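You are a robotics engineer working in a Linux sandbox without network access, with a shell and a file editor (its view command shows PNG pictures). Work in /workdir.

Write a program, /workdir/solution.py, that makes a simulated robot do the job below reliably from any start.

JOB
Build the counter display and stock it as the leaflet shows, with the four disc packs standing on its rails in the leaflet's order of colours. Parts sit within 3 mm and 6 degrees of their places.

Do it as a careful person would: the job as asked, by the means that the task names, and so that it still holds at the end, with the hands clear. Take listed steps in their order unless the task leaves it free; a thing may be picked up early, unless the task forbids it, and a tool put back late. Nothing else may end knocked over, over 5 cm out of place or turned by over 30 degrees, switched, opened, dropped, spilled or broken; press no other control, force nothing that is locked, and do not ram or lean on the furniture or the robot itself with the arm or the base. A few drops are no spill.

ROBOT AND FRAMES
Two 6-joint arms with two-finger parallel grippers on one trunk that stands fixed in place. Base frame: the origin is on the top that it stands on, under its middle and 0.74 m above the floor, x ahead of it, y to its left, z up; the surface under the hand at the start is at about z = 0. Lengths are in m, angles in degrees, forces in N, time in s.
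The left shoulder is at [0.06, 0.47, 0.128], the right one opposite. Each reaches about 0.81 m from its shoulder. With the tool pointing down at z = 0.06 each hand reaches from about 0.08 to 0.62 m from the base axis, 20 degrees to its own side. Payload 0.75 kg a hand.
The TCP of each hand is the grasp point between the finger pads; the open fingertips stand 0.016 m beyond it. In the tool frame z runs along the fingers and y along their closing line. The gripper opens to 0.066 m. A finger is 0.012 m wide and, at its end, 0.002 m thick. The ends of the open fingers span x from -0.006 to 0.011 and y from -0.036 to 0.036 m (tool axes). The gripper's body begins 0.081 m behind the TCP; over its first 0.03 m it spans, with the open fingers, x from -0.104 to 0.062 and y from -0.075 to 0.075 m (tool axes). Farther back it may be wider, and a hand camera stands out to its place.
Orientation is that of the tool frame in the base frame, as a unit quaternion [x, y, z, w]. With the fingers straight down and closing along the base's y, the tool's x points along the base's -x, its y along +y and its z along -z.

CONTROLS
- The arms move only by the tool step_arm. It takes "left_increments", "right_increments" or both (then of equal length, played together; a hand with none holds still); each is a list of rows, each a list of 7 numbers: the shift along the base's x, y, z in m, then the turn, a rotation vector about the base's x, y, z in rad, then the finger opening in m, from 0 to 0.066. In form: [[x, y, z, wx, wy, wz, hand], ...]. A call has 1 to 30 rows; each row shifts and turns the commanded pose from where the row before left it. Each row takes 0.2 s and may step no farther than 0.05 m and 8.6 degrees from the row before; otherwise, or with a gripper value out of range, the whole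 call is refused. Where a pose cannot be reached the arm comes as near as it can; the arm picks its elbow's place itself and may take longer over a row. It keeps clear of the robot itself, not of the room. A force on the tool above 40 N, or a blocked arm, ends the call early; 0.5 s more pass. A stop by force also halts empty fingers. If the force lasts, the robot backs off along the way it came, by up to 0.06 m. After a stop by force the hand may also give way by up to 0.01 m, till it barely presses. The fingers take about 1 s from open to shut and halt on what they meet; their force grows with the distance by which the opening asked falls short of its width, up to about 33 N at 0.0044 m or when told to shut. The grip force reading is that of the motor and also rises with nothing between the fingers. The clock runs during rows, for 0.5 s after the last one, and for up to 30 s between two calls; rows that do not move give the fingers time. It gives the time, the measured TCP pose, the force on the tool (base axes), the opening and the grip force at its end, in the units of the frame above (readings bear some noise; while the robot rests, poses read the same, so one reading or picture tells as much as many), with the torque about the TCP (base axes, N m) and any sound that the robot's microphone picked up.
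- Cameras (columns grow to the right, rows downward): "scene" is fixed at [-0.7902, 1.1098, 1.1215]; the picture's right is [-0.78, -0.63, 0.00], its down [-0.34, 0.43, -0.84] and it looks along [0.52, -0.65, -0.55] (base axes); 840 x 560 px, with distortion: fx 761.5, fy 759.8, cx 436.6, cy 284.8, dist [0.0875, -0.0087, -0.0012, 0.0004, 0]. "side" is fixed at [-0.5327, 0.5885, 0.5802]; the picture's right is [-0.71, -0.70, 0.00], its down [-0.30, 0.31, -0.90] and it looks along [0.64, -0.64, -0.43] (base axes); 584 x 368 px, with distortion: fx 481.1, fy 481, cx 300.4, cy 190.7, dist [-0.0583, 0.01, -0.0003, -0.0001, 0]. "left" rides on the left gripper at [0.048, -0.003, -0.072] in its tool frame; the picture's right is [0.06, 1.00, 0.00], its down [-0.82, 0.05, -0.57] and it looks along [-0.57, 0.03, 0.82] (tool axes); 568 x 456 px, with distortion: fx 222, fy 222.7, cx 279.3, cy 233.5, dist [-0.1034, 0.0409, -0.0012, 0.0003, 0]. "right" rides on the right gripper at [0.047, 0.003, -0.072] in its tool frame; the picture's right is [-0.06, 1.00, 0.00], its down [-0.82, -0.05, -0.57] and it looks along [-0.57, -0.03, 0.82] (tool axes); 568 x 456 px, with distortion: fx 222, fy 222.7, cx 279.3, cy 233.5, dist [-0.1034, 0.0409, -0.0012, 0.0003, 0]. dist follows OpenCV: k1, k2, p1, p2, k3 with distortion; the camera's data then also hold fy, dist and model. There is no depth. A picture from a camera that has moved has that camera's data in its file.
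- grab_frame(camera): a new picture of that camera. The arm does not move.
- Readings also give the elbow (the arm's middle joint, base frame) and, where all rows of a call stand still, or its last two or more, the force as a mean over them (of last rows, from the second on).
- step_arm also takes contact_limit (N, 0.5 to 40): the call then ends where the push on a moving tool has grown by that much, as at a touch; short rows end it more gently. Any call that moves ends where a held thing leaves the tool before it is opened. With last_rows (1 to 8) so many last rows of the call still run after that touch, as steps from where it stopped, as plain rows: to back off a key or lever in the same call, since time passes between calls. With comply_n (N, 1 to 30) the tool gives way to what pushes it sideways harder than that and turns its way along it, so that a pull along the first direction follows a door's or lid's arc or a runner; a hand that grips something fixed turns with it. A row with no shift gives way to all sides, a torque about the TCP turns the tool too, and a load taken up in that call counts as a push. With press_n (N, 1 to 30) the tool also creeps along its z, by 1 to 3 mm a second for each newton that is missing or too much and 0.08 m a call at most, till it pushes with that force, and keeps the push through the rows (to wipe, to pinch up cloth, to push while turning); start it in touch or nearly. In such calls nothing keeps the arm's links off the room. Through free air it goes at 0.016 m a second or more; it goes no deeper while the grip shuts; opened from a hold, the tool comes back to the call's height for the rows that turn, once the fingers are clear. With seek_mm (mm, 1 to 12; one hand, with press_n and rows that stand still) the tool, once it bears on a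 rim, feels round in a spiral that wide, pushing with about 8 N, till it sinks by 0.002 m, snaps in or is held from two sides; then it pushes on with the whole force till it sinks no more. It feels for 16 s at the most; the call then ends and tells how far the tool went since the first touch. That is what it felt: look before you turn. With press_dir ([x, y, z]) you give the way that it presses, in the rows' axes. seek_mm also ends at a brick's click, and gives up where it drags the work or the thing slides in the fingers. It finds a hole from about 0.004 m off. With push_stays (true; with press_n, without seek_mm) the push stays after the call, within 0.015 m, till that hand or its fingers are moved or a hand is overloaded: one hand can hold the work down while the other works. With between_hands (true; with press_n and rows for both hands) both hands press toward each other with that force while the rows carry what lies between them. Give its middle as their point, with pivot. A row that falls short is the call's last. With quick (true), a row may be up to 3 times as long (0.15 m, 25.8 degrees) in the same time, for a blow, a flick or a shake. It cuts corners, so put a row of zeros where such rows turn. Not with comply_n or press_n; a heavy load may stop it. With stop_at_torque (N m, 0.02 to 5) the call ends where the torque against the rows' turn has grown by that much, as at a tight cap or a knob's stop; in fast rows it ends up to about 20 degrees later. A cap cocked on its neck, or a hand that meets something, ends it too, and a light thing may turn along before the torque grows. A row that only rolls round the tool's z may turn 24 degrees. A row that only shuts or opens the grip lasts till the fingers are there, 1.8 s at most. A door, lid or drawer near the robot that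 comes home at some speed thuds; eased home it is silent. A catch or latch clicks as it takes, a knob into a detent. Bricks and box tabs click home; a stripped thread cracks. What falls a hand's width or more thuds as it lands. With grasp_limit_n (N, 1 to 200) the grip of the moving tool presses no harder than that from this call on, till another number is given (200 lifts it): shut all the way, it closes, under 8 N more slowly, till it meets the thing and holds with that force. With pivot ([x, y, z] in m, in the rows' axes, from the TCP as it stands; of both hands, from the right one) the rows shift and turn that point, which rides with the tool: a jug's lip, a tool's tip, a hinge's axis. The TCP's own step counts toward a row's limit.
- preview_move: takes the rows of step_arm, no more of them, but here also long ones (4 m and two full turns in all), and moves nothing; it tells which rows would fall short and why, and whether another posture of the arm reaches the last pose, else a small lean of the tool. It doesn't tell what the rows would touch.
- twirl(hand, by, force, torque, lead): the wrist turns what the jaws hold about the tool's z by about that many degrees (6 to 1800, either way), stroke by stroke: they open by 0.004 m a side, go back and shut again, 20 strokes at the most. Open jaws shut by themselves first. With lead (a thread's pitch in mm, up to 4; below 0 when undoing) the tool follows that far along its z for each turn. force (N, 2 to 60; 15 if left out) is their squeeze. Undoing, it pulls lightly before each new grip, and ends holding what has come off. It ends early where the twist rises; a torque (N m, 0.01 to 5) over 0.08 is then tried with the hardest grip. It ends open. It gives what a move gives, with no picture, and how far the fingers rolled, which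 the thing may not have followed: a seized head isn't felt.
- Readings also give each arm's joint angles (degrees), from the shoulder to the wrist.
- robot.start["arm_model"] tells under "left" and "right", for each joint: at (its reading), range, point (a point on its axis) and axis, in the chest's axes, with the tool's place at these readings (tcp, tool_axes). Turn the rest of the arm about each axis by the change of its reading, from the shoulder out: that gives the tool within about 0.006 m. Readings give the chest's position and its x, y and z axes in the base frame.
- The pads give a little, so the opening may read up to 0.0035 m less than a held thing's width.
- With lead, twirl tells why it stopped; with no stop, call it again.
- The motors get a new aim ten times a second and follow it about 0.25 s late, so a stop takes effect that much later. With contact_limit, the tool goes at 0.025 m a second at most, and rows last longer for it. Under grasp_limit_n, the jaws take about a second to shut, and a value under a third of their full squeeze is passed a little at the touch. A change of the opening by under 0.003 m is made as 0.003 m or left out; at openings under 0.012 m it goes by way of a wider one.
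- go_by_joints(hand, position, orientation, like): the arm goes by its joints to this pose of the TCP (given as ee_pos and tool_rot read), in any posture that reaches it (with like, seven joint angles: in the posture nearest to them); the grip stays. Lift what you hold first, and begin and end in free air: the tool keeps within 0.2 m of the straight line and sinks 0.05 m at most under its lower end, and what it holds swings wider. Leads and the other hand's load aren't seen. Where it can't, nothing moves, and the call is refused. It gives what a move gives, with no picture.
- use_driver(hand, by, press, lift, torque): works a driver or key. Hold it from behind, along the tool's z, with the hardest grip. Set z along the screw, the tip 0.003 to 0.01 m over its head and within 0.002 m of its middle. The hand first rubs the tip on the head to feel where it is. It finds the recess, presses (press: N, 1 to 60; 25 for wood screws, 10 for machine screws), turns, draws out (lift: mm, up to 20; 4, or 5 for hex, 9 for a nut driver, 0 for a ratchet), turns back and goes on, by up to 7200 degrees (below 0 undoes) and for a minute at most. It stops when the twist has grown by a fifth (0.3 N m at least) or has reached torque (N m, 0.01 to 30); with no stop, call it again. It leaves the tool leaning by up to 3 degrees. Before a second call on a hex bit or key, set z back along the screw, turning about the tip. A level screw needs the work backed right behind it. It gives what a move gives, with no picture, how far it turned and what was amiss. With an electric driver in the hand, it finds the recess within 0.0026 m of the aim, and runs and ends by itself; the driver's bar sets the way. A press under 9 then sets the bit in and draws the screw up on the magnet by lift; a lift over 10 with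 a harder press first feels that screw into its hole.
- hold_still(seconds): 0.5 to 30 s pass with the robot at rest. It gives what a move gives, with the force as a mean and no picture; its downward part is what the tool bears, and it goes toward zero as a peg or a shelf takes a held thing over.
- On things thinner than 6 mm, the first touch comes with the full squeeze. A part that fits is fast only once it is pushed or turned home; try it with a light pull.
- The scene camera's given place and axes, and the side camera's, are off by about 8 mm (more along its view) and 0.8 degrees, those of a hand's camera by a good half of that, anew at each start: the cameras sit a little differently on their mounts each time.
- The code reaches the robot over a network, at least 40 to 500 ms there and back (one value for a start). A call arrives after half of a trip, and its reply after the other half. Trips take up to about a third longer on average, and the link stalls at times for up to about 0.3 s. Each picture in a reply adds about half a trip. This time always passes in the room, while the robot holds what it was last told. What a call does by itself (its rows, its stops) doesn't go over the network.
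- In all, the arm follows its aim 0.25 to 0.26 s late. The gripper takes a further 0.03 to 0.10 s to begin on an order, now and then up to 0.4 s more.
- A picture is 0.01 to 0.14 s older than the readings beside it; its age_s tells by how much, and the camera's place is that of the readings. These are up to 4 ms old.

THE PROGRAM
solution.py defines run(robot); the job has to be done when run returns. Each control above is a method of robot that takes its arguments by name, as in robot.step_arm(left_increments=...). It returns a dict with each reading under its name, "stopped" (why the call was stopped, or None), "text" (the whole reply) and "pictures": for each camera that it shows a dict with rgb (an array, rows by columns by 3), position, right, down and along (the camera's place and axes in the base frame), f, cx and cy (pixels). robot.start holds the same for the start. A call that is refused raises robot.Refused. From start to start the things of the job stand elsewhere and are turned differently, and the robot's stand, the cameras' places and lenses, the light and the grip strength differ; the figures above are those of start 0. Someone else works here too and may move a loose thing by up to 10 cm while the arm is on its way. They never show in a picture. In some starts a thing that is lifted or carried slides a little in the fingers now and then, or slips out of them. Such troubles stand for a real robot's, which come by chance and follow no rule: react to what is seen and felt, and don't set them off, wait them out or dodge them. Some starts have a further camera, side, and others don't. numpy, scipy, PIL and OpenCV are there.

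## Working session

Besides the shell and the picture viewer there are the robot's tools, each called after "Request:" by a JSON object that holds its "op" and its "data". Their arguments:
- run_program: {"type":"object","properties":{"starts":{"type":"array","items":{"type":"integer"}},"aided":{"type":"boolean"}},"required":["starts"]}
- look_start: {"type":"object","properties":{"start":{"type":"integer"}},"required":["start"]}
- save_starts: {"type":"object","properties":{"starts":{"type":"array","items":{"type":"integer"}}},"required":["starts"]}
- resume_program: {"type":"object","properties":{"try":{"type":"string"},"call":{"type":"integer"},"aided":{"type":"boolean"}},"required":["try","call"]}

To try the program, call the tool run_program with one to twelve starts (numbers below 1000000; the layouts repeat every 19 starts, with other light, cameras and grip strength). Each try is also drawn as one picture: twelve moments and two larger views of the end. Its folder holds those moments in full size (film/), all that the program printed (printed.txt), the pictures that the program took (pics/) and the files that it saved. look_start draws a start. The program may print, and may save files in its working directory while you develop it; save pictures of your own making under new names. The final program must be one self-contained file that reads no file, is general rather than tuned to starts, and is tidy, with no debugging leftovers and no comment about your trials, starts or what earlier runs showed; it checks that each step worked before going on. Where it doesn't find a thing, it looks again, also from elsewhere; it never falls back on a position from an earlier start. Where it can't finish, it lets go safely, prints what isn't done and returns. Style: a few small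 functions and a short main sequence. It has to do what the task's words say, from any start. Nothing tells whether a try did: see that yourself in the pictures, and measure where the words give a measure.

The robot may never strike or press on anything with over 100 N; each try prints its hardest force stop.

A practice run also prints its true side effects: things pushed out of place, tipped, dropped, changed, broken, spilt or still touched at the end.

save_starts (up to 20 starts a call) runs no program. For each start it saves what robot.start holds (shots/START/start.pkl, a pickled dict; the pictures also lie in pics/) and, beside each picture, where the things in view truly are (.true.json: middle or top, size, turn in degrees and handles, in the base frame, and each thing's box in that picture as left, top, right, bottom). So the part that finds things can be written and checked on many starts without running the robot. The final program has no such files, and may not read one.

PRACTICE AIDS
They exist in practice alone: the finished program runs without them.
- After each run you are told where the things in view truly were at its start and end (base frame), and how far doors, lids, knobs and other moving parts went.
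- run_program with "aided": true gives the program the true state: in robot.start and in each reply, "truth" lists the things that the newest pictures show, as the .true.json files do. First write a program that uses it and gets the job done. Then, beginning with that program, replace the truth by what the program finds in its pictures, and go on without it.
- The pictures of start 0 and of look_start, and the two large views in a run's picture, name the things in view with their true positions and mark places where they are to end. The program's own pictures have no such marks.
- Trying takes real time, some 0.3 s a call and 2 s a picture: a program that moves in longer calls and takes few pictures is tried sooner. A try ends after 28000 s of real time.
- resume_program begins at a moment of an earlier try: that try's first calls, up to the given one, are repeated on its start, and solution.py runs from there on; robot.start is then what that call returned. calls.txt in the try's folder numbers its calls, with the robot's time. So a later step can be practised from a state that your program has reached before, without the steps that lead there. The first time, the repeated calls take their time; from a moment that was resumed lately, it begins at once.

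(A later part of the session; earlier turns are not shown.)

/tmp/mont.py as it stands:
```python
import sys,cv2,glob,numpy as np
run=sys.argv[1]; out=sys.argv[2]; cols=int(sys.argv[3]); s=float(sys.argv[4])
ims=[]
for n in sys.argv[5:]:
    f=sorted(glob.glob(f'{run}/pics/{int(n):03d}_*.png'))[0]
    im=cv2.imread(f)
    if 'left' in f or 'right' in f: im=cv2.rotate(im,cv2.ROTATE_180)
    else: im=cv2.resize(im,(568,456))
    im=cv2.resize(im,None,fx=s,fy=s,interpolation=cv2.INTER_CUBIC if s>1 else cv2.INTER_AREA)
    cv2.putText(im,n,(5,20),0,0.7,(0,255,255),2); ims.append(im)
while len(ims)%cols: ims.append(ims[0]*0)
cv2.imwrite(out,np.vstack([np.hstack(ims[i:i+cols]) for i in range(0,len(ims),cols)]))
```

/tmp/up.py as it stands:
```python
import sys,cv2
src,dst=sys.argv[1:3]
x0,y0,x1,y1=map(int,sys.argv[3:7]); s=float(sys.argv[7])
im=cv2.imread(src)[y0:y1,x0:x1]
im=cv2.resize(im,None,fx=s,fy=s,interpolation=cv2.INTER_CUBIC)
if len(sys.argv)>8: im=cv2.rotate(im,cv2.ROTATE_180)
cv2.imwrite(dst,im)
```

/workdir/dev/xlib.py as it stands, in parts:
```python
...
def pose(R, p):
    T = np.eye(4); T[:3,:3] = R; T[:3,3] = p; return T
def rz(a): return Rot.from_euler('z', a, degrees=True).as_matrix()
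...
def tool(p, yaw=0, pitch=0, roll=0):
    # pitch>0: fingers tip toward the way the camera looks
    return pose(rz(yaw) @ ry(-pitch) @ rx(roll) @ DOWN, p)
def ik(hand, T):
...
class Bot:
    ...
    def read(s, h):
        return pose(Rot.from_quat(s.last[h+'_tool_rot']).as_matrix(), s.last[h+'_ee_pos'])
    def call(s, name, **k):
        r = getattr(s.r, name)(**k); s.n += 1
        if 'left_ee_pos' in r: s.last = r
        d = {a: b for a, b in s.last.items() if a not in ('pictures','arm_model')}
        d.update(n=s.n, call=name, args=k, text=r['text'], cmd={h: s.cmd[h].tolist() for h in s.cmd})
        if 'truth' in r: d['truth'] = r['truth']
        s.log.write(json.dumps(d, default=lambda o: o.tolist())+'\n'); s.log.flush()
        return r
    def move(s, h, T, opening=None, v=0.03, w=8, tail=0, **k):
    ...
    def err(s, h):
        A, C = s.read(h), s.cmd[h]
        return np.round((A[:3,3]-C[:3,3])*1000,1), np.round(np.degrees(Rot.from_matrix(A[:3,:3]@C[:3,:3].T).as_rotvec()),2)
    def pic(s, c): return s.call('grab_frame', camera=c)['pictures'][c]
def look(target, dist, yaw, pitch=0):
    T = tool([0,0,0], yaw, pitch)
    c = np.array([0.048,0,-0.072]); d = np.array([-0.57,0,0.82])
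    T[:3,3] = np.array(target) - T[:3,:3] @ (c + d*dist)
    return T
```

View /workdir/v/a.png

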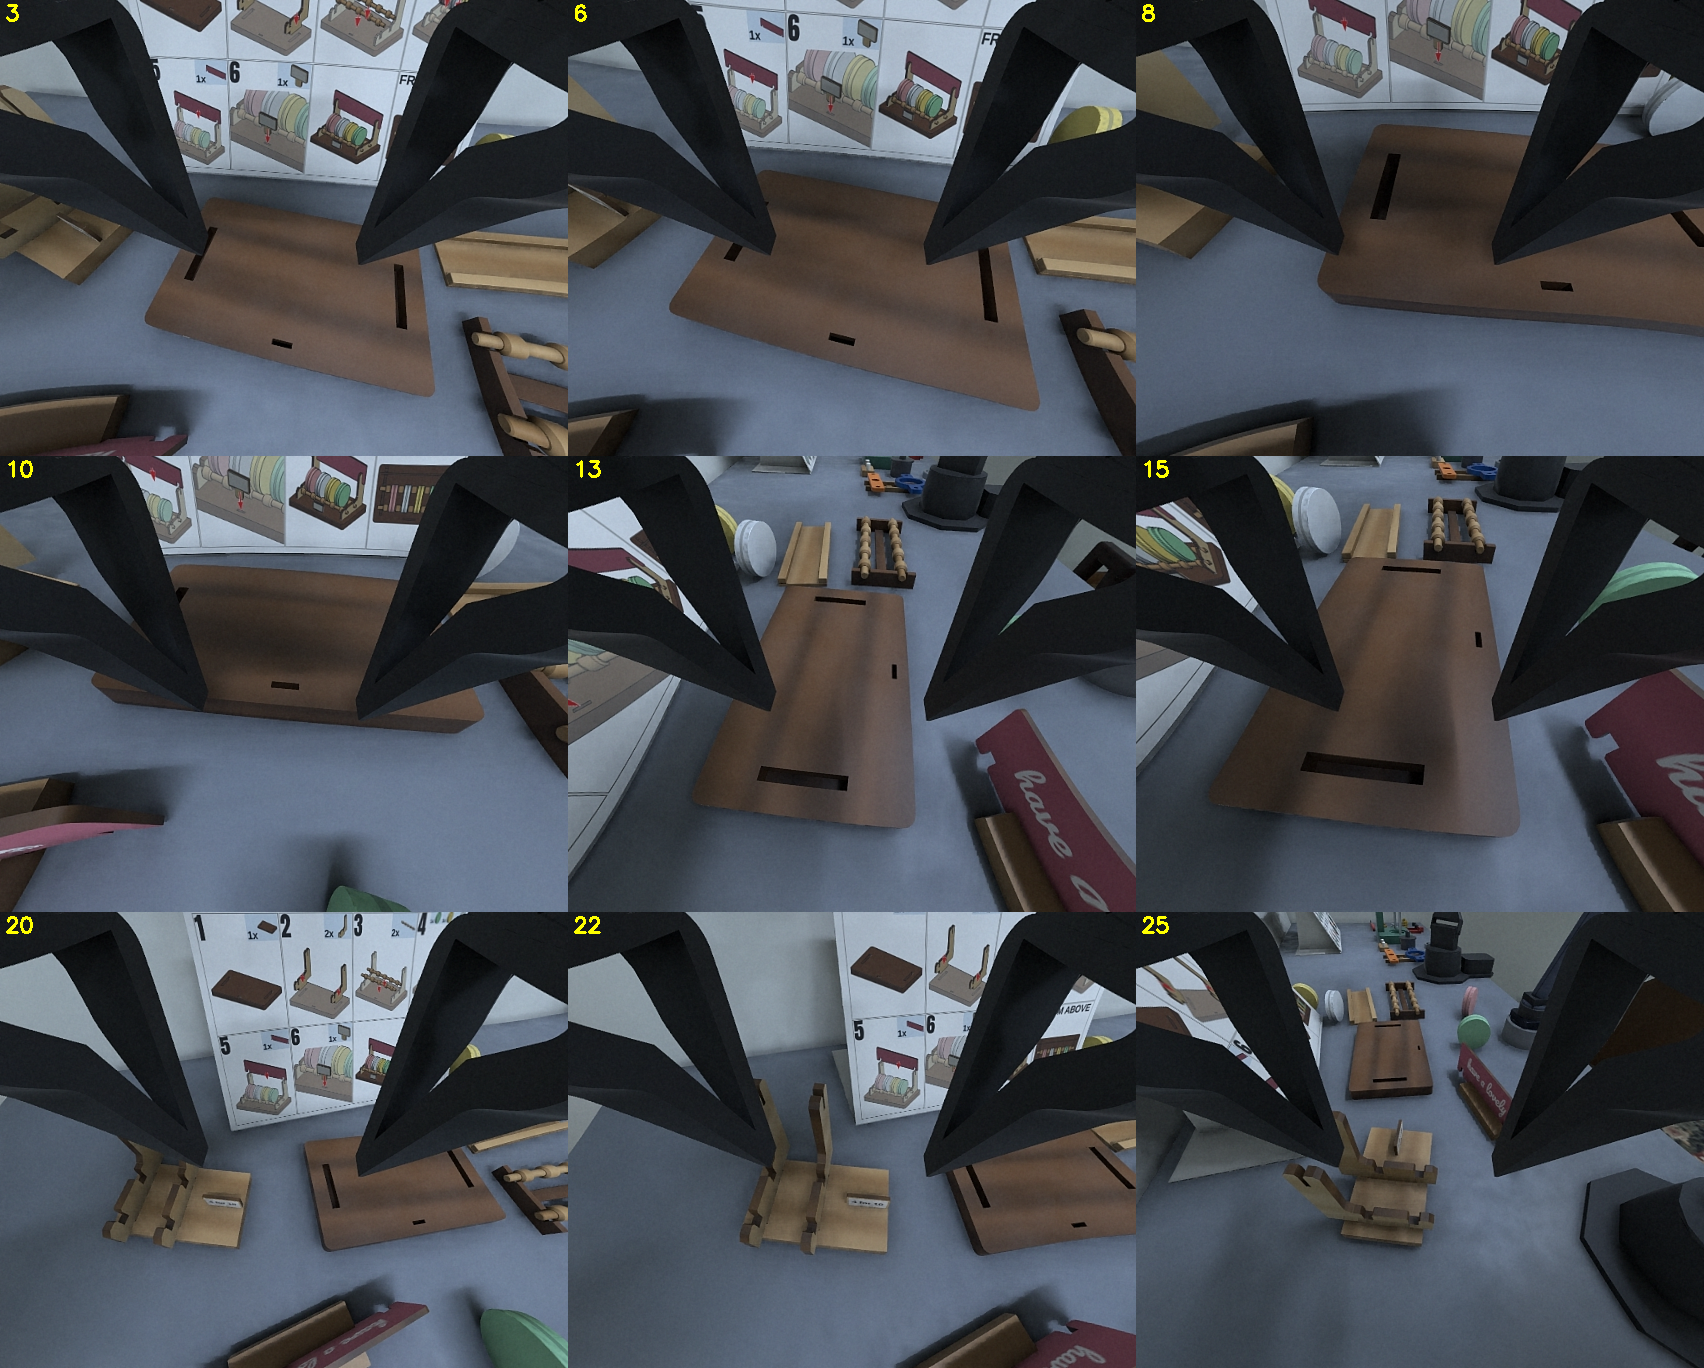

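View /workdir/v/b.png

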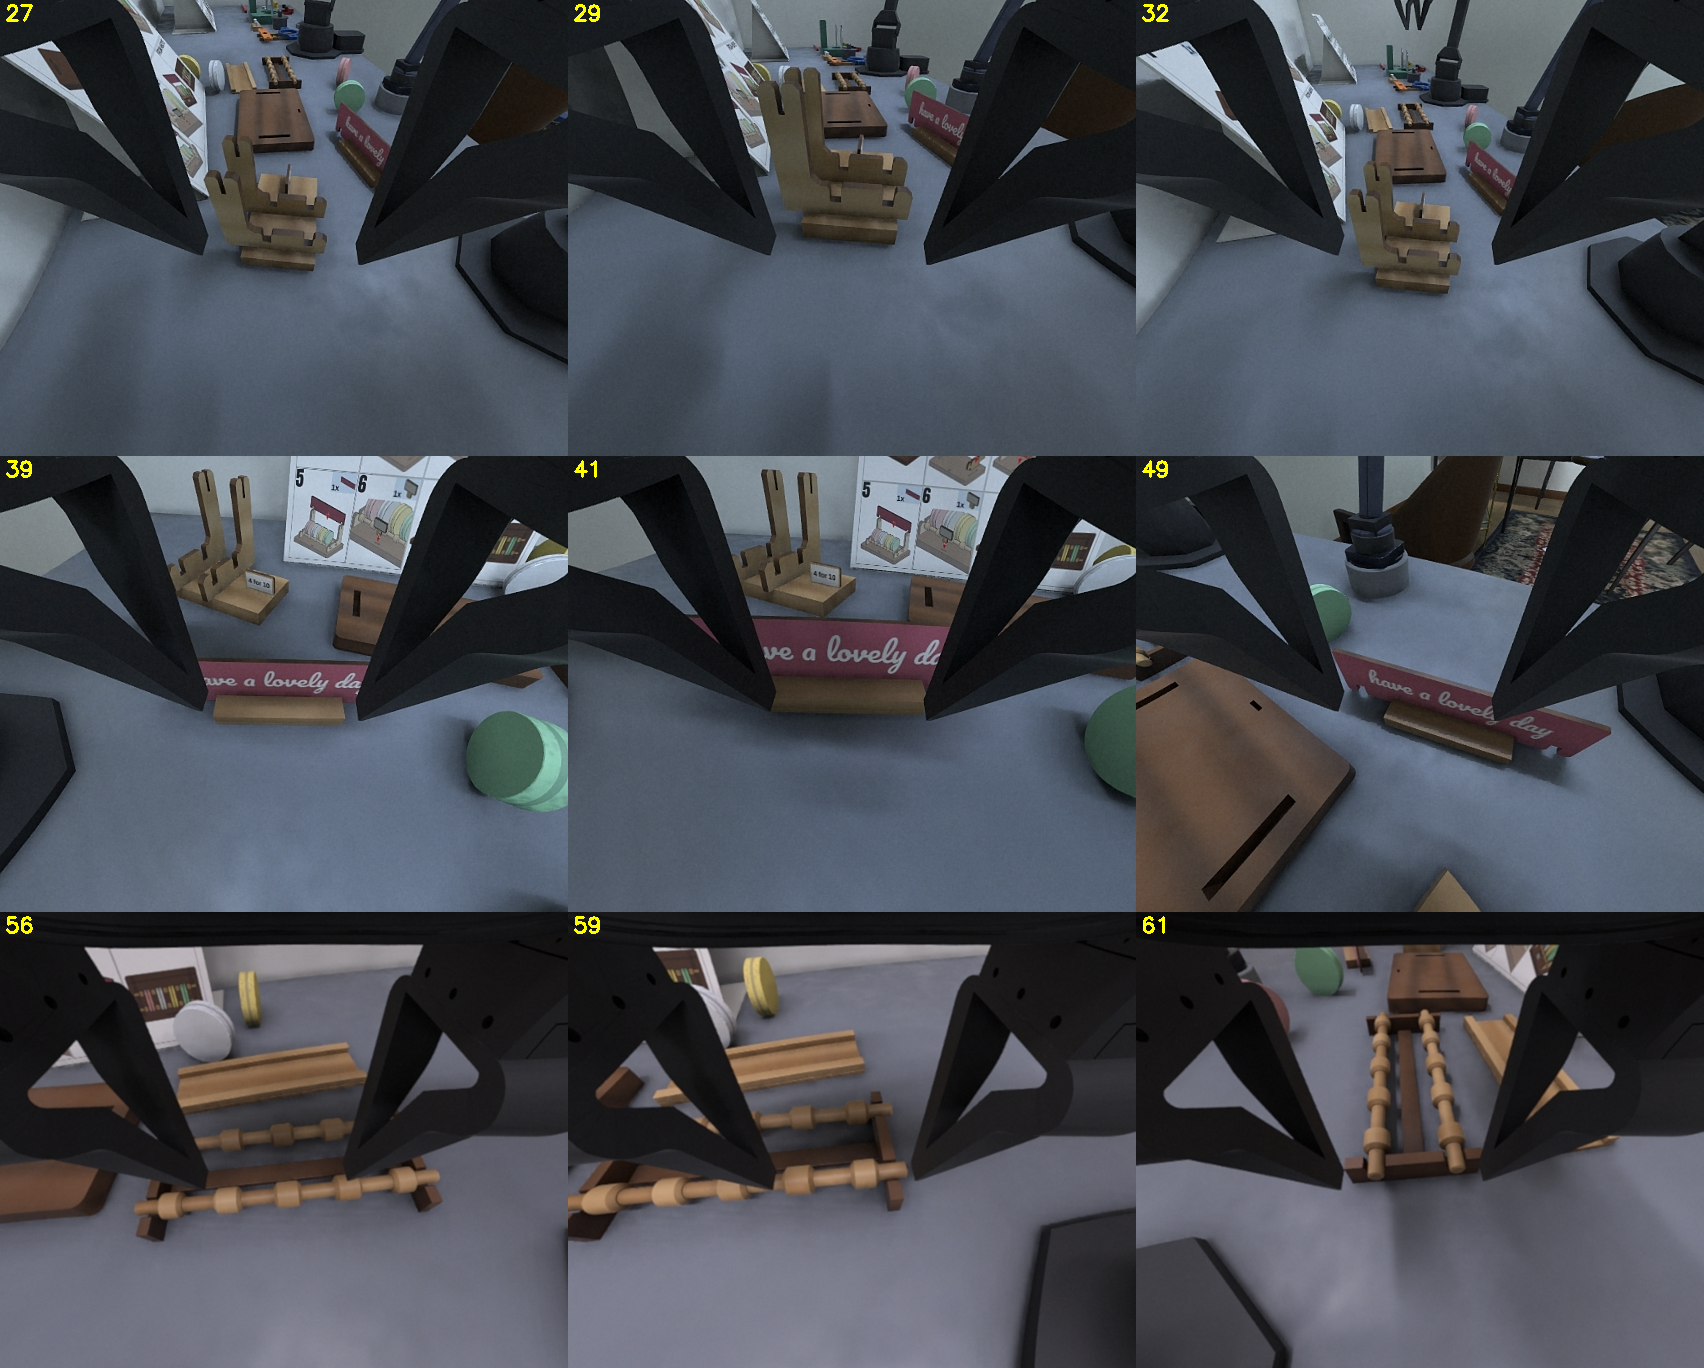

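Request:
{"op": "save_starts", "data": {"starts": [19,20,21,22,23,24,25,26,27,28,29,30,31,32,33,34,35,36,37]}}

```text
shots/19: start.pkl, pics/000_scene.true.json, pics/000_right.true.json, pics/000_left.true.json, pics/000_side.true.json
shots/20: start.pkl, pics/000_scene.true.json, pics/000_right.true.json, pics/000_left.true.json, pics/000_side.true.json
shots/21: start.pkl, pics/000_scene.true.json, pics/000_right.true.json, pics/000_left.true.json, pics/000_side.true.json
shots/22: start.pkl, pics/000_scene.true.json, pics/000_right.true.json, pics/000_left.true.json, pics/000_side.true.json
shots/23: start.pkl, pics/000_scene.true.json, pics/000_right.true.json, pics/000_left.true.json, pics/000_side.true.json
shots/24: start.pkl, pics/000_scene.true.json, pics/000_right.true.json, pics/000_left.true.json, pics/000_side.true.json
shots/25: start.pkl, pics/000_scene.true.json, pics/000_right.true.json, pics/000_left.true.json, pics/000_side.true.json
shots/26: start.pkl, pics/000_scene.true.json, pics/000_right.true.json, pics/000_left.true.json, pics/000_side.true.json
shots/27: start.pkl, pics/000_scene.true.json, pics/000_right.true.json, pics/000_left.true.json, pics/000_side.true.json
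shots/28: start.pkl, pics/000_scene.true.json, pics/000_right.true.json, pics/000_left.true.json, pics/000_side.true.json
shots/29: start.pkl, pics/000_scene.true.json, pics/000_right.true.json, pics/000_left.true.json, pics/000_side.true.json
shots/30: start.pkl, pics/000_scene.true.json, pics/000_right.true.json, pics/000_left.true.json, pics/000_side.true.json
shots/31: start.pkl, pics/000_scene.true.json, pics/000_right.true.json, pics/000_left.true.json, pics/000_side.true.json
shots/32: start.pkl, pics/000_scene.true.json, pics/000_right.true.json, pics/000_left.true.json, pics/000_side.true.json
shots/33: start.pkl, pics/000_scene.true.json, pics/000_right.true.json, pics/000_left.true.json, pics/000_side.true.json
shots/34: start.pkl, pics/000_scene.true.json, pics/000_right.true.json, pics/000_left.true.json, pics/000_side.true.json
shots/35: start.pkl, pics/000_scene.true.json, pics/000_right.true.json, pics/000_left.true.json, pics/000_side.true.json
shots/36: start.pkl, pics/000_scene.true.json, pics/000_right.true.json, pics/000_left.true.json, pics/000_side.true.json
shots/37: start.pkl, pics/000_scene.true.json, pics/000_right.true.json, pics/000_left.true.json, pics/000_side.true.json
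```

```bash
cd /workdir; cat > /tmp/t.py <<'E'
import sys; sys.path.insert(0,'/workdir/dev')
from xlib import *
import pickle
np.set_printoptions(suppress=True,linewidth=200)
for s in range(38):
  d=pickle.load(open(f'/workdir/shots/{s}/start.pkl','rb'))
  o=[]
  for h in ('left','right'):
    T=pose(Rot.from_quat(d[h+'_tool_rot']).as_matrix(), d[h+'_ee_pos'])
    p=d['pictures'][h]; C=pose(np.c_[p['right'],p['down'],p['along']],p['position'])
    X=np.linalg.inv(T)@C
    o+=[(X[:3,3]*1000).round(0),X[:3,2].round(2),X[:3,0].round(2),p['f']]
  print(s,*o,'side' in d['pictures'])
print([ (pickle.load(open(f'/workdir/shots/{s}/start.pkl','rb'))['pictures']['left']['dist'],pickle.load(open(f'/workdir/shots/{s}/start.pkl','rb'))['pictures']['left']['cx']) for s in (0,1,20)])
E
python3 /tmp/t.py
```

```text
0 [ 48.  -3. -71.] [-0.57  0.03  0.82] [0.06 1.   0.  ] 222.0 [ 46.   3. -71.] [-0.57 -0.03  0.82] [-0.06  1.   -0.  ] 222.0 True
1 [ 48.  -3. -71.] [-0.57  0.04  0.82] [0.06 1.   0.  ] 222.0 [ 47.   3. -71.] [-0.57 -0.03  0.82] [-0.06  1.   -0.  ] 222.0 True
2 [ 48.  -3. -71.] [-0.58  0.03  0.82] [ 0.06  1.   -0.  ] 222.0 [ 47.   3. -71.] [-0.57 -0.03  0.82] [-0.06  1.   -0.  ] 222.0 True
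3 [ 47.  -3. -71.] [-0.57  0.04  0.82] [ 0.06  1.   -0.  ] 222.0 [ 49.   3. -70.] [-0.57 -0.03  0.82] [-0.06  1.   -0.  ] 222.0 True
4 [ 48.  -3. -71.] [-0.57  0.03  0.82] [0.06 1.   0.  ] 222.0 [ 47.   4. -71.] [-0.57 -0.03  0.82] [-0.06  1.    0.  ] 222.0 True
5 [ 47.  -3. -71.] [-0.57  0.03  0.82] [0.06 1.   0.  ] 222.0 [ 48.   3. -71.] [-0.57 -0.04  0.82] [-0.06  1.    0.  ] 222.0 True
6 [ 47.  -3. -71.] [-0.57  0.03  0.82] [ 0.06  1.   -0.  ] 222.0 [ 48.   4. -71.] [-0.57 -0.04  0.82] [-0.06  1.   -0.  ] 222.0 True
7 [ 47.  -3. -71.] [-0.57  0.04  0.82] [ 0.06  1.   -0.  ] 222.0 [ 48.   3. -71.] [-0.57 -0.03  0.82] [-0.06  1.   -0.  ] 222.0 True
8 [ 48.  -3. -71.] [-0.57  0.03  0.82] [ 0.06  1.   -0.  ] 222.0 [ 47.   3. -71.] [-0.58 -0.04  0.82] [-0.06  1.    0.  ] 222.0 True
9 [ 47.  -3. -71.] [-0.57  0.03  0.82] [0.06 1.   0.  ] 222.0 [ 46.   3. -67.] [-0.57 -0.03  0.82] [-0.06  1.   -0.  ] 222.0 True
10 [ 47.  -3. -71.] [-0.57  0.03  0.82] [0.06 1.   0.  ] 222.0 [ 49.   2. -70.] [-0.57 -0.03  0.82] [-0.06  1.   -0.  ] 222.0 True
11 [ 47.  -3. -70.] [-0.57  0.03  0.82] [ 0.06  1.   -0.  ] 222.0 [ 47.   2. -71.] [-0.58 -0.04  0.82] [-0.06  1.    0.  ] 222.0 True
12 [ 48.  -3. -70.] [-0.57  0.03  0.82] [0.06 1.   0.  ] 222.0 [ 47.   2. -70.] [-0.57 -0.04  0.82] [-0.06  1.    0.  ] 222.0 True
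13 [ 48.  -3. -71.] [-0.57  0.04  0.82] [ 0.06  1.   -0.  ] 222.0 [ 47.   4. -71.] [-0.57 -0.03  0.82] [-0.06  1.   -0.  ] 222.0 True
14 [ 48.  -3. -71.] [-0.57  0.03  0.82] [0.06 1.   0.  ] 222.0 [ 48.   4. -71.] [-0.57 -0.03  0.82] [-0.06  1.   -0.  ] 222.0 True
15 [ 47.  -3. -70.] [-0.57  0.03  0.82] [ 0.06  1.   -0.  ] 222.0 [ 48.   4. -70.] [-0.57 -0.04  0.82] [-0.06  1.    0.  ] 222.0 True
16 [ 47.  -3. -71.] [-0.57  0.04  0.82] [ 0.06  1.   -0.  ] 222.0 [ 48.   2. -71.] [-0.58 -0.04  0.82] [-0.06  1.   -0.  ] 222.0 True
17 [ 47.  -3. -71.] [-0.57  0.04  0.82] [ 0.06  1.   -0.  ] 222.0 [ 47.   3. -71.] [-0.57 -0.03  0.82] [-0.06  1.   -0.  ] 222.0 True
18 [ 47.  -3. -71.] [-0.57  0.04  0.82] [ 0.06  1.   -0.  ] 222.0 [ 48.   4. -70.] [-0.58 -0.04  0.82] [-0.06  1.    0.  ] 222.0 True
19 [ 47.  -3. -71.] [-0.57  0.03  0.82] [0.06 1.   0.  ] 222.0 [ 48.   4. -71.] [-0.57 -0.04  0.82] [-0.06  1.    0.  ] 222.0 True
20 [ 47.  -3. -71.] [-0.57  0.03  0.82] [0.06 1.   0.  ] 222.0 [ 47.   3. -71.] [-0.57 -0.04  0.82] [-0.06  1.    0.  ] 222.0 True
21 [ 48.  -3. -71.] [-0.57  0.03  0.82] [0.06 1.   0.  ] 222.0 [ 46.   3. -71.] [-0.57 -0.03  0.82] [-0.06  1.   -0.  ] 222.0 True
22 [ 48.  -3. -71.] [-0.57  0.04  0.82] [ 0.06  1.   -0.  ] 222.0 [ 46.   2. -71.] [-0.57 -0.03  0.82] [-0.06  1.   -0.  ] 222.0 True
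23 [ 48.  -3. -71.] [-0.57  0.03  0.82] [0.06 1.   0.  ] 222.0 [ 46.   3. -70.] [-0.57 -0.03  0.82] [-0.06  1.    0.  ] 222.0 True
24 [ 47.  -3. -71.] [-0.57  0.03  0.82] [0.06 1.   0.  ] 222.0 [ 47.   4. -70.] [-0.57 -0.04  0.82] [-0.06  1.    0.  ] 222.0 True
25 [ 47.  -2. -71.] [-0.57  0.03  0.82] [0.06 1.   0.  ] 222.0 [ 49.   3. -70.] [-0.57 -0.03  0.82] [-0.06  1.   -0.  ] 222.0 True
26 [ 47.  -3. -71.] [-0.57  0.03  0.82] [0.06 1.   0.  ] 222.0 [ 48.   3. -71.] [-0.57 -0.04  0.82] [-0.06  1.    0.  ] 222.0 True
27 [ 47.  -3. -71.] [-0.57  0.03  0.82] [0.06 1.   0.  ] 222.0 [ 48.   3. -71.] [-0.57 -0.03  0.82] [-0.06  1.   -0.  ] 222.0 True
28 [ 48.  -3. -71.] [-0.57  0.03  0.82] [0.06 1.   0.  ] 222.0 [ 48.   2. -71.] [-0.57 -0.04  0.82] [-0.06  1.    0.  ] 222.0 True
29 [ 47.  -3. -71.] [-0.57  0.03  0.82] [0.06 1.   0.  ] 222.0 [ 49.   4. -70.] [-0.57 -0.03  0.82] [-0.06  1.    0.  ] 222.0 True
30 [ 47.  -3. -71.] [-0.57  0.03  0.82] [0.06 1.   0.  ] 222.0 [ 47.   4. -70.] [-0.57 -0.03  0.82] [-0.06  1.   -0.  ] 222.0 True
31 [ 47.  -3. -71.] [-0.57  0.03  0.82] [0.06 1.   0.  ] 222.0 [ 47.   3. -71.] [-0.57 -0.03  0.82] [-0.06  1.   -0.  ] 222.0 True
32 [ 47.  -3. -71.] [-0.57  0.03  0.82] [0.06 1.   0.  ] 222.0 [ 47.   4. -71.] [-0.57 -0.03  0.82] [-0.06  1.    0.  ] 222.0 True
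33 [ 48.  -3. -71.] [-0.57  0.03  0.82] [0.06 1.   0.  ] 222.0 [ 47.   2. -71.] [-0.57 -0.04  0.82] [-0.06  1.    0.  ] 222.0 True
34 [ 48.  -2. -71.] [-0.57  0.03  0.82] [0.06 1.   0.  ] 222.0 [ 48.   2. -70.] [-0.58 -0.04  0.82] [-0.06  1.    0.  ] 222.0 True
35 [ 47.  -3. -71.] [-0.57  0.03  0.82] [0.06 1.   0.  ] 222.0 [ 48.   3. -70.] [-0.57 -0.03  0.82] [-0.06  1.   -0.  ] 222.0 True
36 [ 47.  -3. -70.] [-0.57  0.03  0.82] [0.06 1.   0.  ] 222.0 [ 48.   2. -71.] [-0.57 -0.04  0.82] [-0.06  1.    0.  ] 222.0 True
37 [ 47.  -3. -71.] [-0.57  0.03  0.82] [0.06 1.   0.  ] 222.0 [ 49.   3. -71.] [-0.57 -0.04  0.82] [-0.06  1.    0.  ] 222.0 True
[(array([-0.1034,  0.0409, -0.0012,  0.0003,  0.    ]), 279.3), (array([-0.1034,  0.0409, -0.0012,  0.0003,  0.    ]), 279.3), (array([-0.1034,  0.0409, -0.0012,  0.0003,  0.    ]), 279.3)]
```

```bash
cd /workdir; python3 - <<'E'
import cv2,numpy as np
ims=[]
for s in range(19,29):
  for h in ('left','right'):
    im=cv2.rotate(cv2.imread(f'shots/{s}/pics/000_{h}.png'),cv2.ROTATE_180); im=cv2.resize(im,None,fx=0.68,fy=0.68,interpolation=cv2.INTER_AREA)
    cv2.putText(im,f'{s}{h[0]}',(5,20),0,0.7,(0,255,255),2); ims.append(im)
cv2.imwrite('v/a.png',np.vstack([np.hstack(ims[i:i+5]) for i in range(0,20,5)]))
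E
python3 /tmp/mont.py runs/004_start10 v/b.png 3 1 71 74 78 120 124 129
```

```text
(no output)
```

View /workdir/v/a.png

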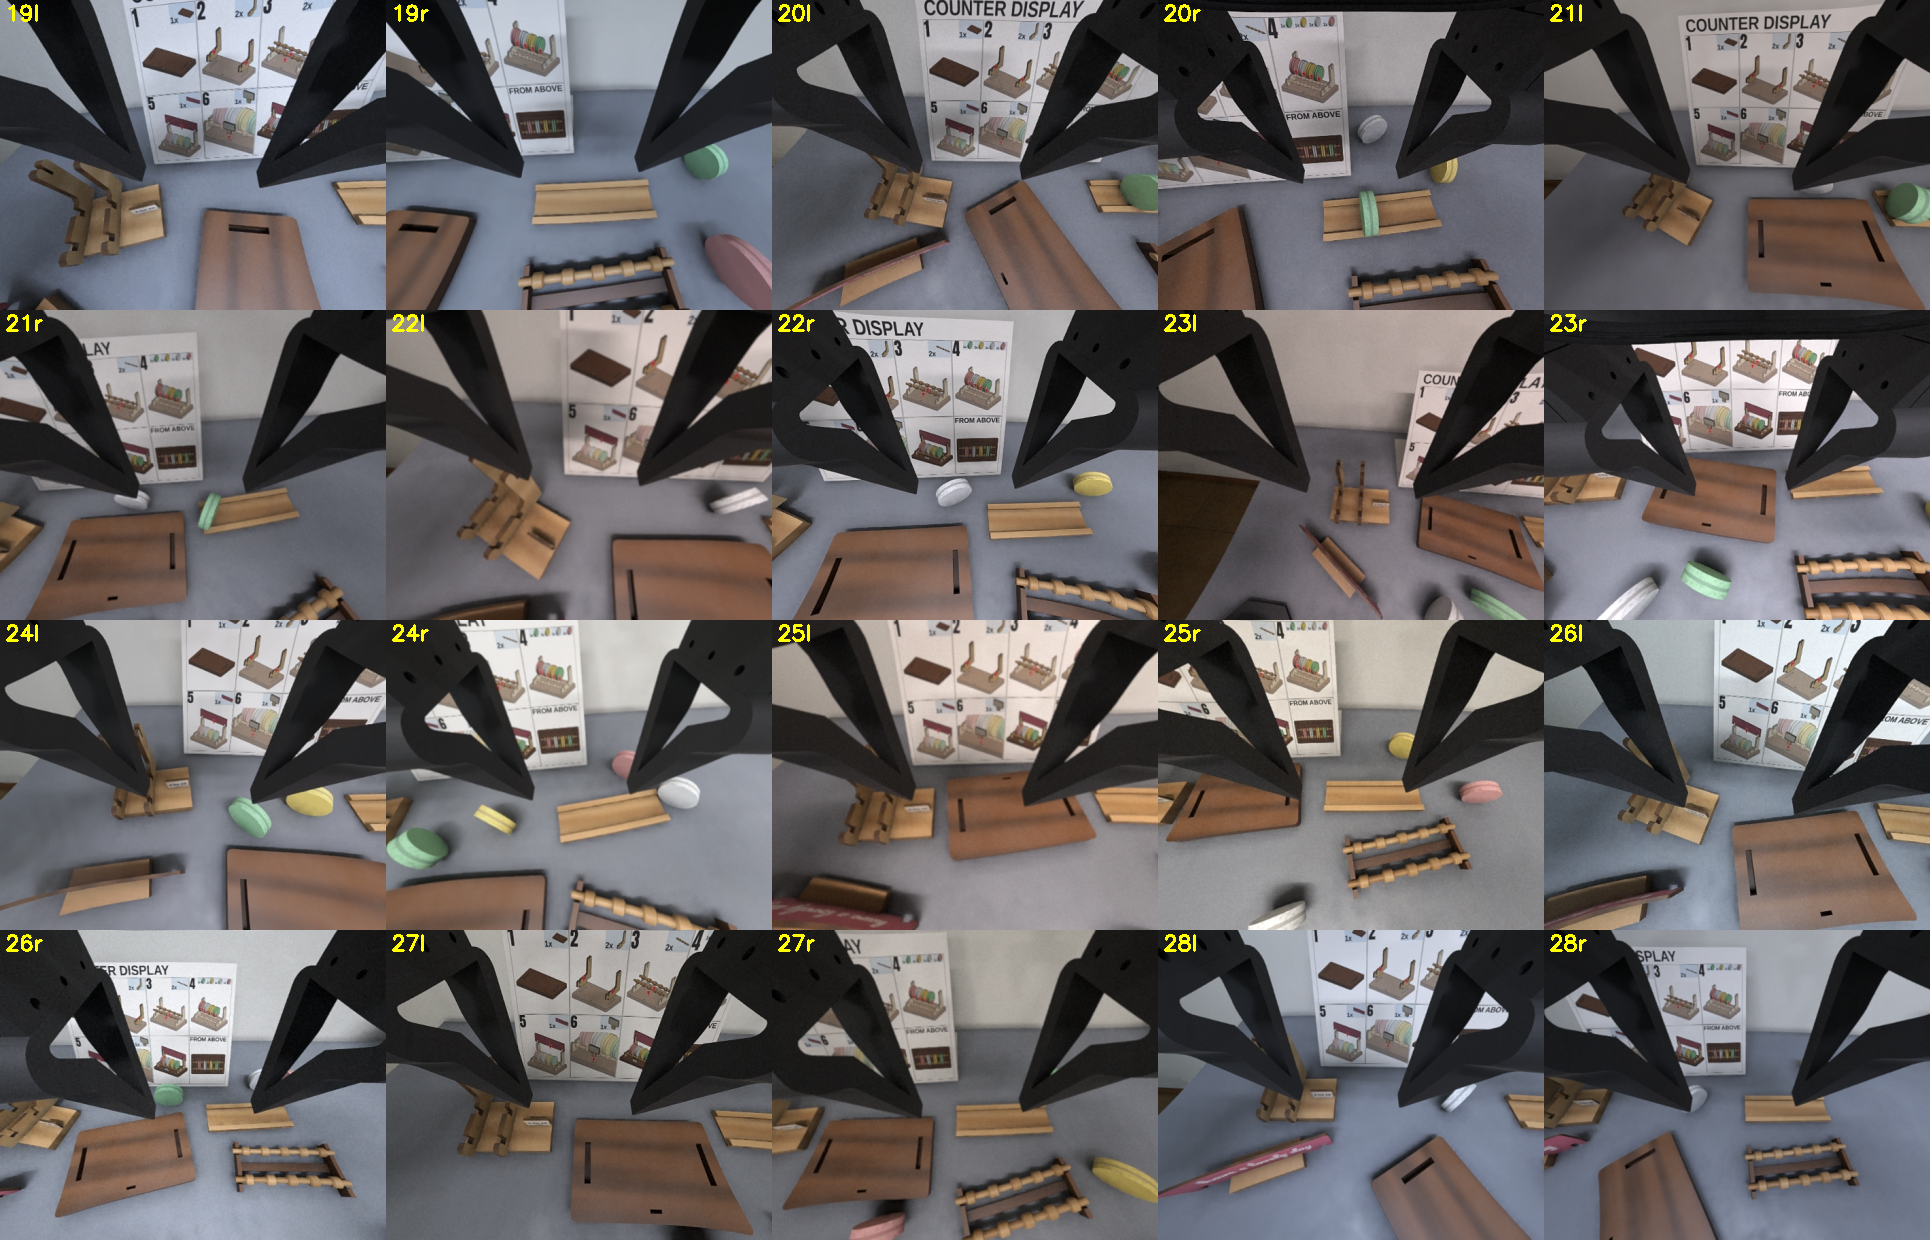

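View /workdir/v/b.png

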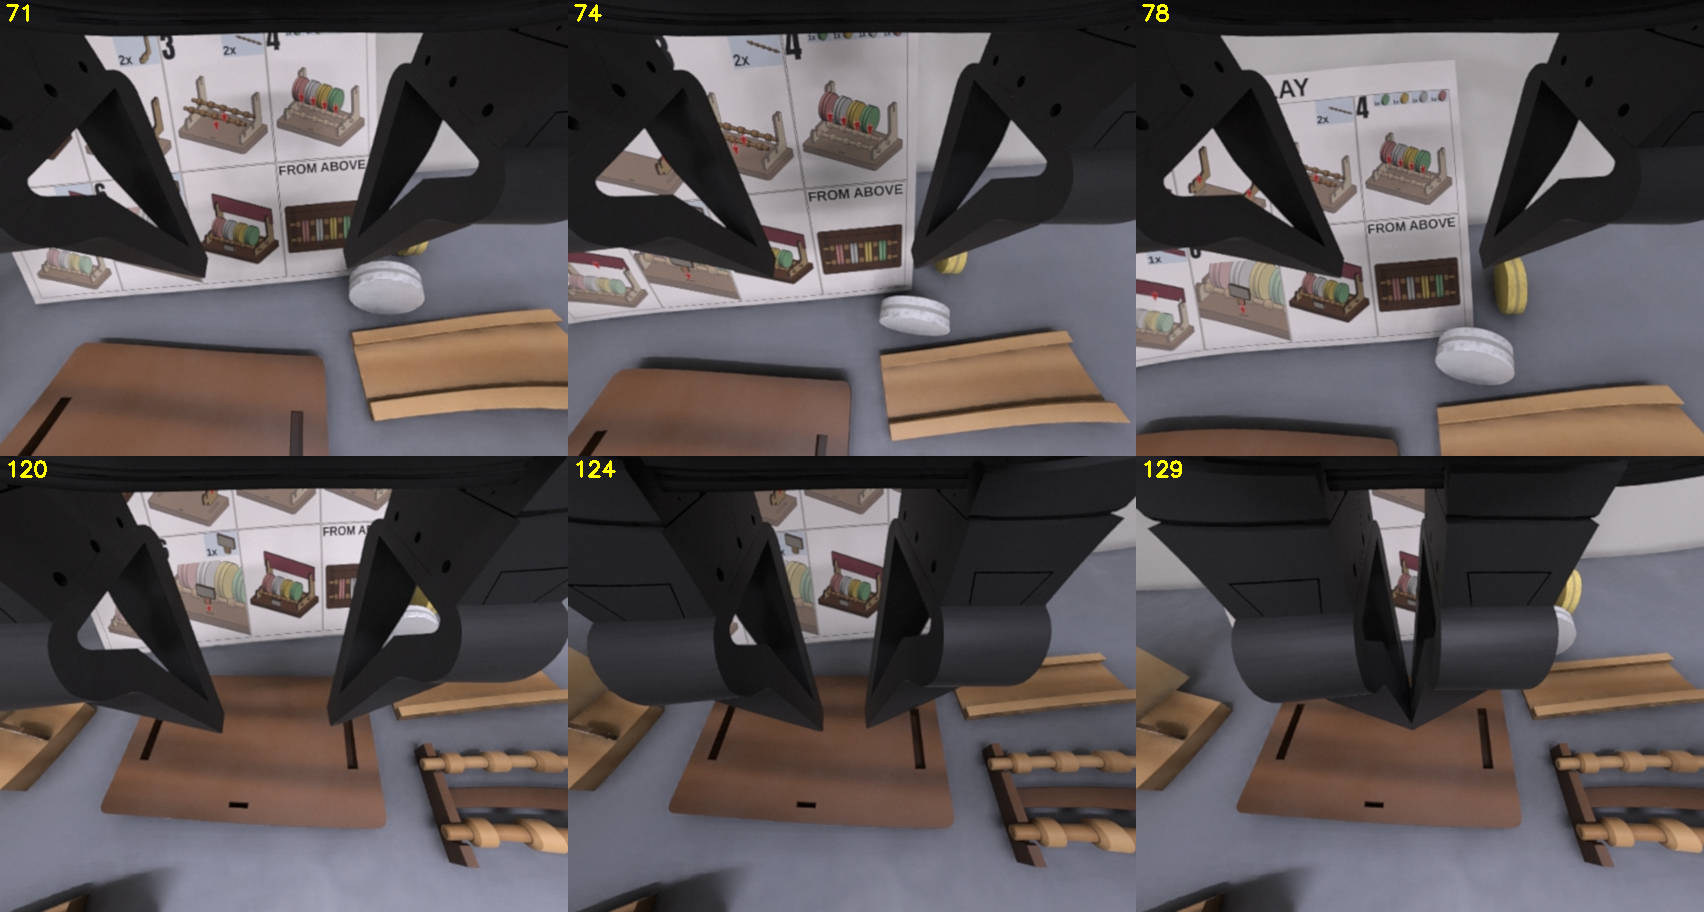

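```bash
cd /workdir && python3 - <<'E'
import re
s=open('dev/xlib.py').read()
s=s.replace("""    def pic(s, c): return s.call('grab_frame', camera=c)['pictures'][c]""","""    def pic(s, c):
        p = s.call('grab_frame', camera=c)['pictures'][c]
        import pickle, os
        os.makedirs('my', exist_ok=True)
        pickle.dump(dict(p, camera=c, last={a: b for a, b in s.last.items() if a not in ('pictures',)}), open(f'my/{s.n:03d}.pkl', 'wb'))
        return p
    def go(s, h, T, n=3, **k):
        s.move(h, T, tail=2, **k)
        for i in range(n):
            C = s.cmd[h].copy(); A = s.read(h)
            C[:3,3] += 0.8*(T[:3,3]-A[:3,3]); C[:3,:3] = Rot.from_rotvec(0.8*Rot.from_matrix(T[:3,:3]@A[:3,:3].T).as_rotvec()).as_matrix()@C[:3,:3]
            s.move(h, C, tail=2)
        print('go', h, ((s.read(h)-T)[:3,3]*1000).round(1))""")
open('dev/xlib.py','w').write(s)
E
cat > /tmp/mont.py <<'E'
import sys,cv2,glob,numpy as np,pickle
run=sys.argv[1]; out=sys.argv[2]; cols=int(sys.argv[3]); s=float(sys.argv[4])
ims=[]
ns=sys.argv[5:] or [f[-7:-4] for f in sorted(glob.glob(f'{run}/my/*.pkl'))]
for n in ns:
    p=pickle.load(open(f'{run}/my/{int(n):03d}.pkl','rb'))
    im=p['rgb'][...,::-1].copy()
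    if p['camera'] in('left','right'): im=cv2.rotate(im,cv2.ROTATE_180)
    else: im=cv2.resize(im,(568,456))
    im=cv2.resize(im,None,fx=s,fy=s,interpolation=cv2.INTER_CUBIC if s>1 else cv2.INTER_AREA)
    cv2.putText(im,n+p['camera'][0],(5,20),0,0.7,(0,255,255),2); ims.append(im)
while len(ims)%cols: ims.append(ims[0]*0)
cv2.imwrite(out,np.vstack([np.hstack(ims[i:i+cols]) for i in range(0,len(ims),cols)]))
E
cp /tmp/mont.py /tmp/up.py dev/
cat > solution.py <<'E'
import sys; sys.path.insert(0,'/workdir/dev')
from xlib import *
def run(robot):
    b=Bot(robot)
    def view(h,T,name):
        q=ik(h,T)
        b.move(h,T,tail=2); b.pic(h); print(b.n,name,h,None if q is None else q.round(0),*b.err(h), b.last[h+'_force'])
    b.move('right',tool([0.25,-0.3,0.25],60))
    S=pose(rz(-110),[0.374,0.297,0])
    G=S@tool([0,0.046,0.112],90,-15)
    up=pose(np.eye(3),[0,0,0.07])
    b.move('left',up@up@G,0.04); b.go('left',up@G); b.pic('left'); b.go('left',G); b.pic('left')
    b.move('left',b.cmd['left'],0.0,tail=2); b.pic('left'); print(b.last['text'])
    b.move('left',up@b.cmd['left'],v=0.01); b.pic('left'); print(b.last['text'])
    H=pose(rz(-90),[0.25,0.05,0.07])@tool([0,0.046,0.112],90,-15)
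    b.move('left',H); b.pic('left')
    view('right',tool([0.25,-0.12,0.12],90,10),'side')
    view('right',tool([0.25,-0.06,0.10],90,15),'side')
    view('right',tool([0.25,-0.03,0.08],90,25),'side')
    view('right',tool([0.25,-0.01,0.07],90,25),'side')
    view('right',tool([0.22,-0.04,0.09],70,15),'side')
    view('right',tool([0.25,-0.12,0.12],90,10),'side')
    b.move('right',tool([0.25,-0.3,0.25],60))
    # tag with the side put aside on the table, far left
    b.move('left',up@up@G); b.go('left',up@G); b.move('left',pose(np.eye(3),[0,0,-0.06])@b.cmd['left'],v=0.005,tail=2); b.pic('left'); print(b.last['text'])
    b.move('left',b.cmd['left'],0.04,tail=2); b.move('left',up@up@G)
    P=pose(rz(-110),[0.351,0.25,0])
    G=P@tool([0,0,0.048],180,0)
    G=P@tool([0.006,0,0.05],180,0)
    b.move('left',up@up@G,0.03); b.go('left',up@G); b.pic('left')
E
```

```text
(no output)
```

Request:
{"op": "run_program", "data": {"starts": [10]}}

```text
start 10: the program ran to its end; ended at 59 s after 46 calls; force stops 0; side effects: none; picture: runs/006_start10/film.png
truly, at the start (base frame, m): display base middle [0.327, 0.02, 0.011], turned -98.0 degrees; display side middle [0.392, 0.348, 0.069], turned -110.0 degrees; display side middle [0.374, 0.297, 0.069], turned -110.0 degrees; price tag middle [0.351, 0.25, 0.025], turned -110.0 degrees; header sign middle [0.191, 0.203, 0.035], turned -84.0 degrees; beaded rail middle [0.223, -0.243, 0.019], turned -95.0 degrees; beaded rail middle [0.275, -0.247, 0.019], turned -95.0 degrees; disc pack middle [0.089, -0.141, 0.035], turned -40.0 degrees; disc pack middle [0.434, -0.179, 0.035], turned -17.0 degrees; disc pack middle [0.514, -0.241, 0.035], turned -98.0 degrees; disc pack middle [0.142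, 0.012, 0.035], turned 74.0 degrees; sign rest middle [0.191, 0.203, 0.008], turned -84.0 degrees; parts rack middle [0.369, 0.298, 0.01], turned -110.0 degrees; pack rest middle [0.37, -0.245, 0.007], turned -90.0 degrees; rail rest middle [0.248, -0.245, 0.011], turned -95.0 degrees; leaflet middle [0.569, 0.02, 0.133], turned -90.0 degrees
truly, at the end (base frame, m): display base middle [0.327, 0.02, 0.011], turned -98.0 degrees; display side middle [0.391, 0.348, 0.069], turned -110.0 degrees; display side middle [0.526, 0.314, 0.005], turned 78.0 degrees; price tag middle [0.351, 0.249, 0.025], turned -110.0 degrees; header sign middle [0.191, 0.203, 0.035], turned -84.0 degrees; beaded rail middle [0.223, -0.243, 0.019], turned -95.0 degrees; beaded rail middle [0.275, -0.247, 0.019], turned -95.0 degrees; disc pack middle [0.089, -0.141, 0.035], turned -40.0 degrees; disc pack middle [0.434, -0.179, 0.035], turned -17.0 degrees; disc pack middle [0.514, -0.241, 0.035], turned -98.0 degrees; disc pack middle [0.142, 0.012, 0.035], turned 74.0 degrees; parts rack middle [0.368, 0.298, 0.01], turned -110.0 degrees; sign rest middle [0.191, 0.203, 0.008], turned -84.0 degrees; rail rest middle [0.248, -0.245, 0.011], turned -95.0 degrees; pack rest middle [0.37, -0.245, 0.007], turned -90.0 degrees; leaflet middle [0.569, 0.02, 0.133], turned -90.0 degrees
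ight_joint angles: [40.7, -19.1, 0.0, 104.8, 1.3, 95.1, -19.3]
right_elbow: [0.0281, -0.4971, 0.431]
left joints allow a turn about the tool's z of: [180.0, -160.0]
chest position: [0.0001, 0.0, 0.1281]
chest axes: [[1.0, 0.0, 0.0], [0.0, 1.0, 0.0], [0.0, 0.0, 1.0]]
clock: 19.0
left_ee_pos: [0.419, 0.2815, 0.1698]
left_tool_rot: [0.174, 0.974, 0.026, -0.141]
left_force: [-0.3, -0.3, -4.0]
left_moment: [-0.08, -0.04, -0.09]
left_opening: 0.0082
left_grip_force: 32.6
left_joint angles: [26.8, 20.9, 0.0, 74.0, 1.9, 101.5, 6.7]
left_elbow: [0.205, 0.3969, 0.387]
right_ee_pos: [0.2499, -0.3007, 0.254]
right_tool_rot: [-0.501, 0.866, 0.011, -0.008]
right_force: [1.3, 2.2, 0.4]
right_moment: [0.04, -0.01, -0.08]
right_opening: 0.0659
right_grip_force: 0.0
right_joint angles: [40.7, -19.1, 0.0, 104.8, 1.3, 95.1, -19.3]
right_elbow: [0.0281, -0.4971, 0.431]
left joints allow a turn about the tool's z of: [180.0, -160.0]
chest position: [0.0001, 0.0, 0.1281]
chest axes: [[1.0, 0.0, 0.0], [0.0, 1.0, 0.0], [0.0, 0.0, 1.0]]
20 side right [ 59.   5. 105.   6.  61. -34.] [-1.9 -7.3  1. ] [-0.75  1.84 -0.57] [-2.0, -5.3, -1.8]
22 side right [ 62.  13.  99.   9.  55. -32.] [-0.8 -7.1 -0.9] [-0.62  1.54  0.12] [-3.3, -5.7, -0.4]
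24 side right [ 62.  15. 102.  18.  41. -39.] [-0.1 -2.5  4.5] [0.08 1.38 0.14] [0.1, 0.1, 3.3]
26 side right [ 63.  19.  99.  17.  41. -38.] [-2.  -8.1 -1.5] [-0.5   1.58  0.35] [-1.7, -6.3, 0.8]
28 side right [70. 14. 99.  0. 51. -1.] [ 0.5 -4.3 -5.5] [-0.57  1.39  0.28] [2.3, 4.3, -0.9]
30 side right [ 59.   5. 105.   6.  61. -34.] [-2.8  0.2 -0.2] [-0.59  1.77  0.24] [1.9, 4.9, 0.7]
go left [-0.2  0.6 -0.7]
clock: 47.0
left_ee_pos: [0.4178, 0.281, 0.1344]
left_tool_rot: [0.172, 0.978, 0.019, -0.112]
left_force: [2.3, -1.0, 4.9]
left_mean force: [1.99, -0.32, 5.08]
left_moment: [0.08, 0.24, 0.06]
left_opening: 0.0082
left_grip_force: 32.6
left_joint angles: [27.0, 19.5, 0.0, 82.5, 1.7, 91.0, 6.8]
left_elbow: [0.199, 0.3989, 0.391]
right_ee_pos: [0.2487, -0.2992, 0.2509]
right_tool_rot: [-0.504, 0.863, 0.01, -0.011]
right_force: [-0.6, 0.3, -1.7]
right_mean force: [0.23, 0.71, -1.27]
right_moment: [0.06, -0.02, 0.04]
right_opening: 0.0659
right_grip_force: 0.0
right_joint angles: [41.1, -19.0, 0.0, 105.3, 1.3, 94.8, -19.4]
right_elbow: [0.0289, -0.497, 0.431]
left joints allow a turn about the tool's z of: [180.0, -160.0]
chest position: [0.0001, 0.0, 0.1281]
chest axes: [[1.0, 0.0, 0.0], [0.0, 1.0, 0.0], [0.0, 0.0, 1.0]]
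go left [ 0.5  0.1 -0.4]
```

```bash
cd /workdir; python3 dev/mont.py runs/006_start10 v/a.png 4 0.85; ls runs/006_start10/my
```

```text
007.pkl
012.pkl
014.pkl
016.pkl
018.pkl
020.pkl
022.pkl
024.pkl
026.pkl
028.pkl
030.pkl
038.pkl
046.pkl
```

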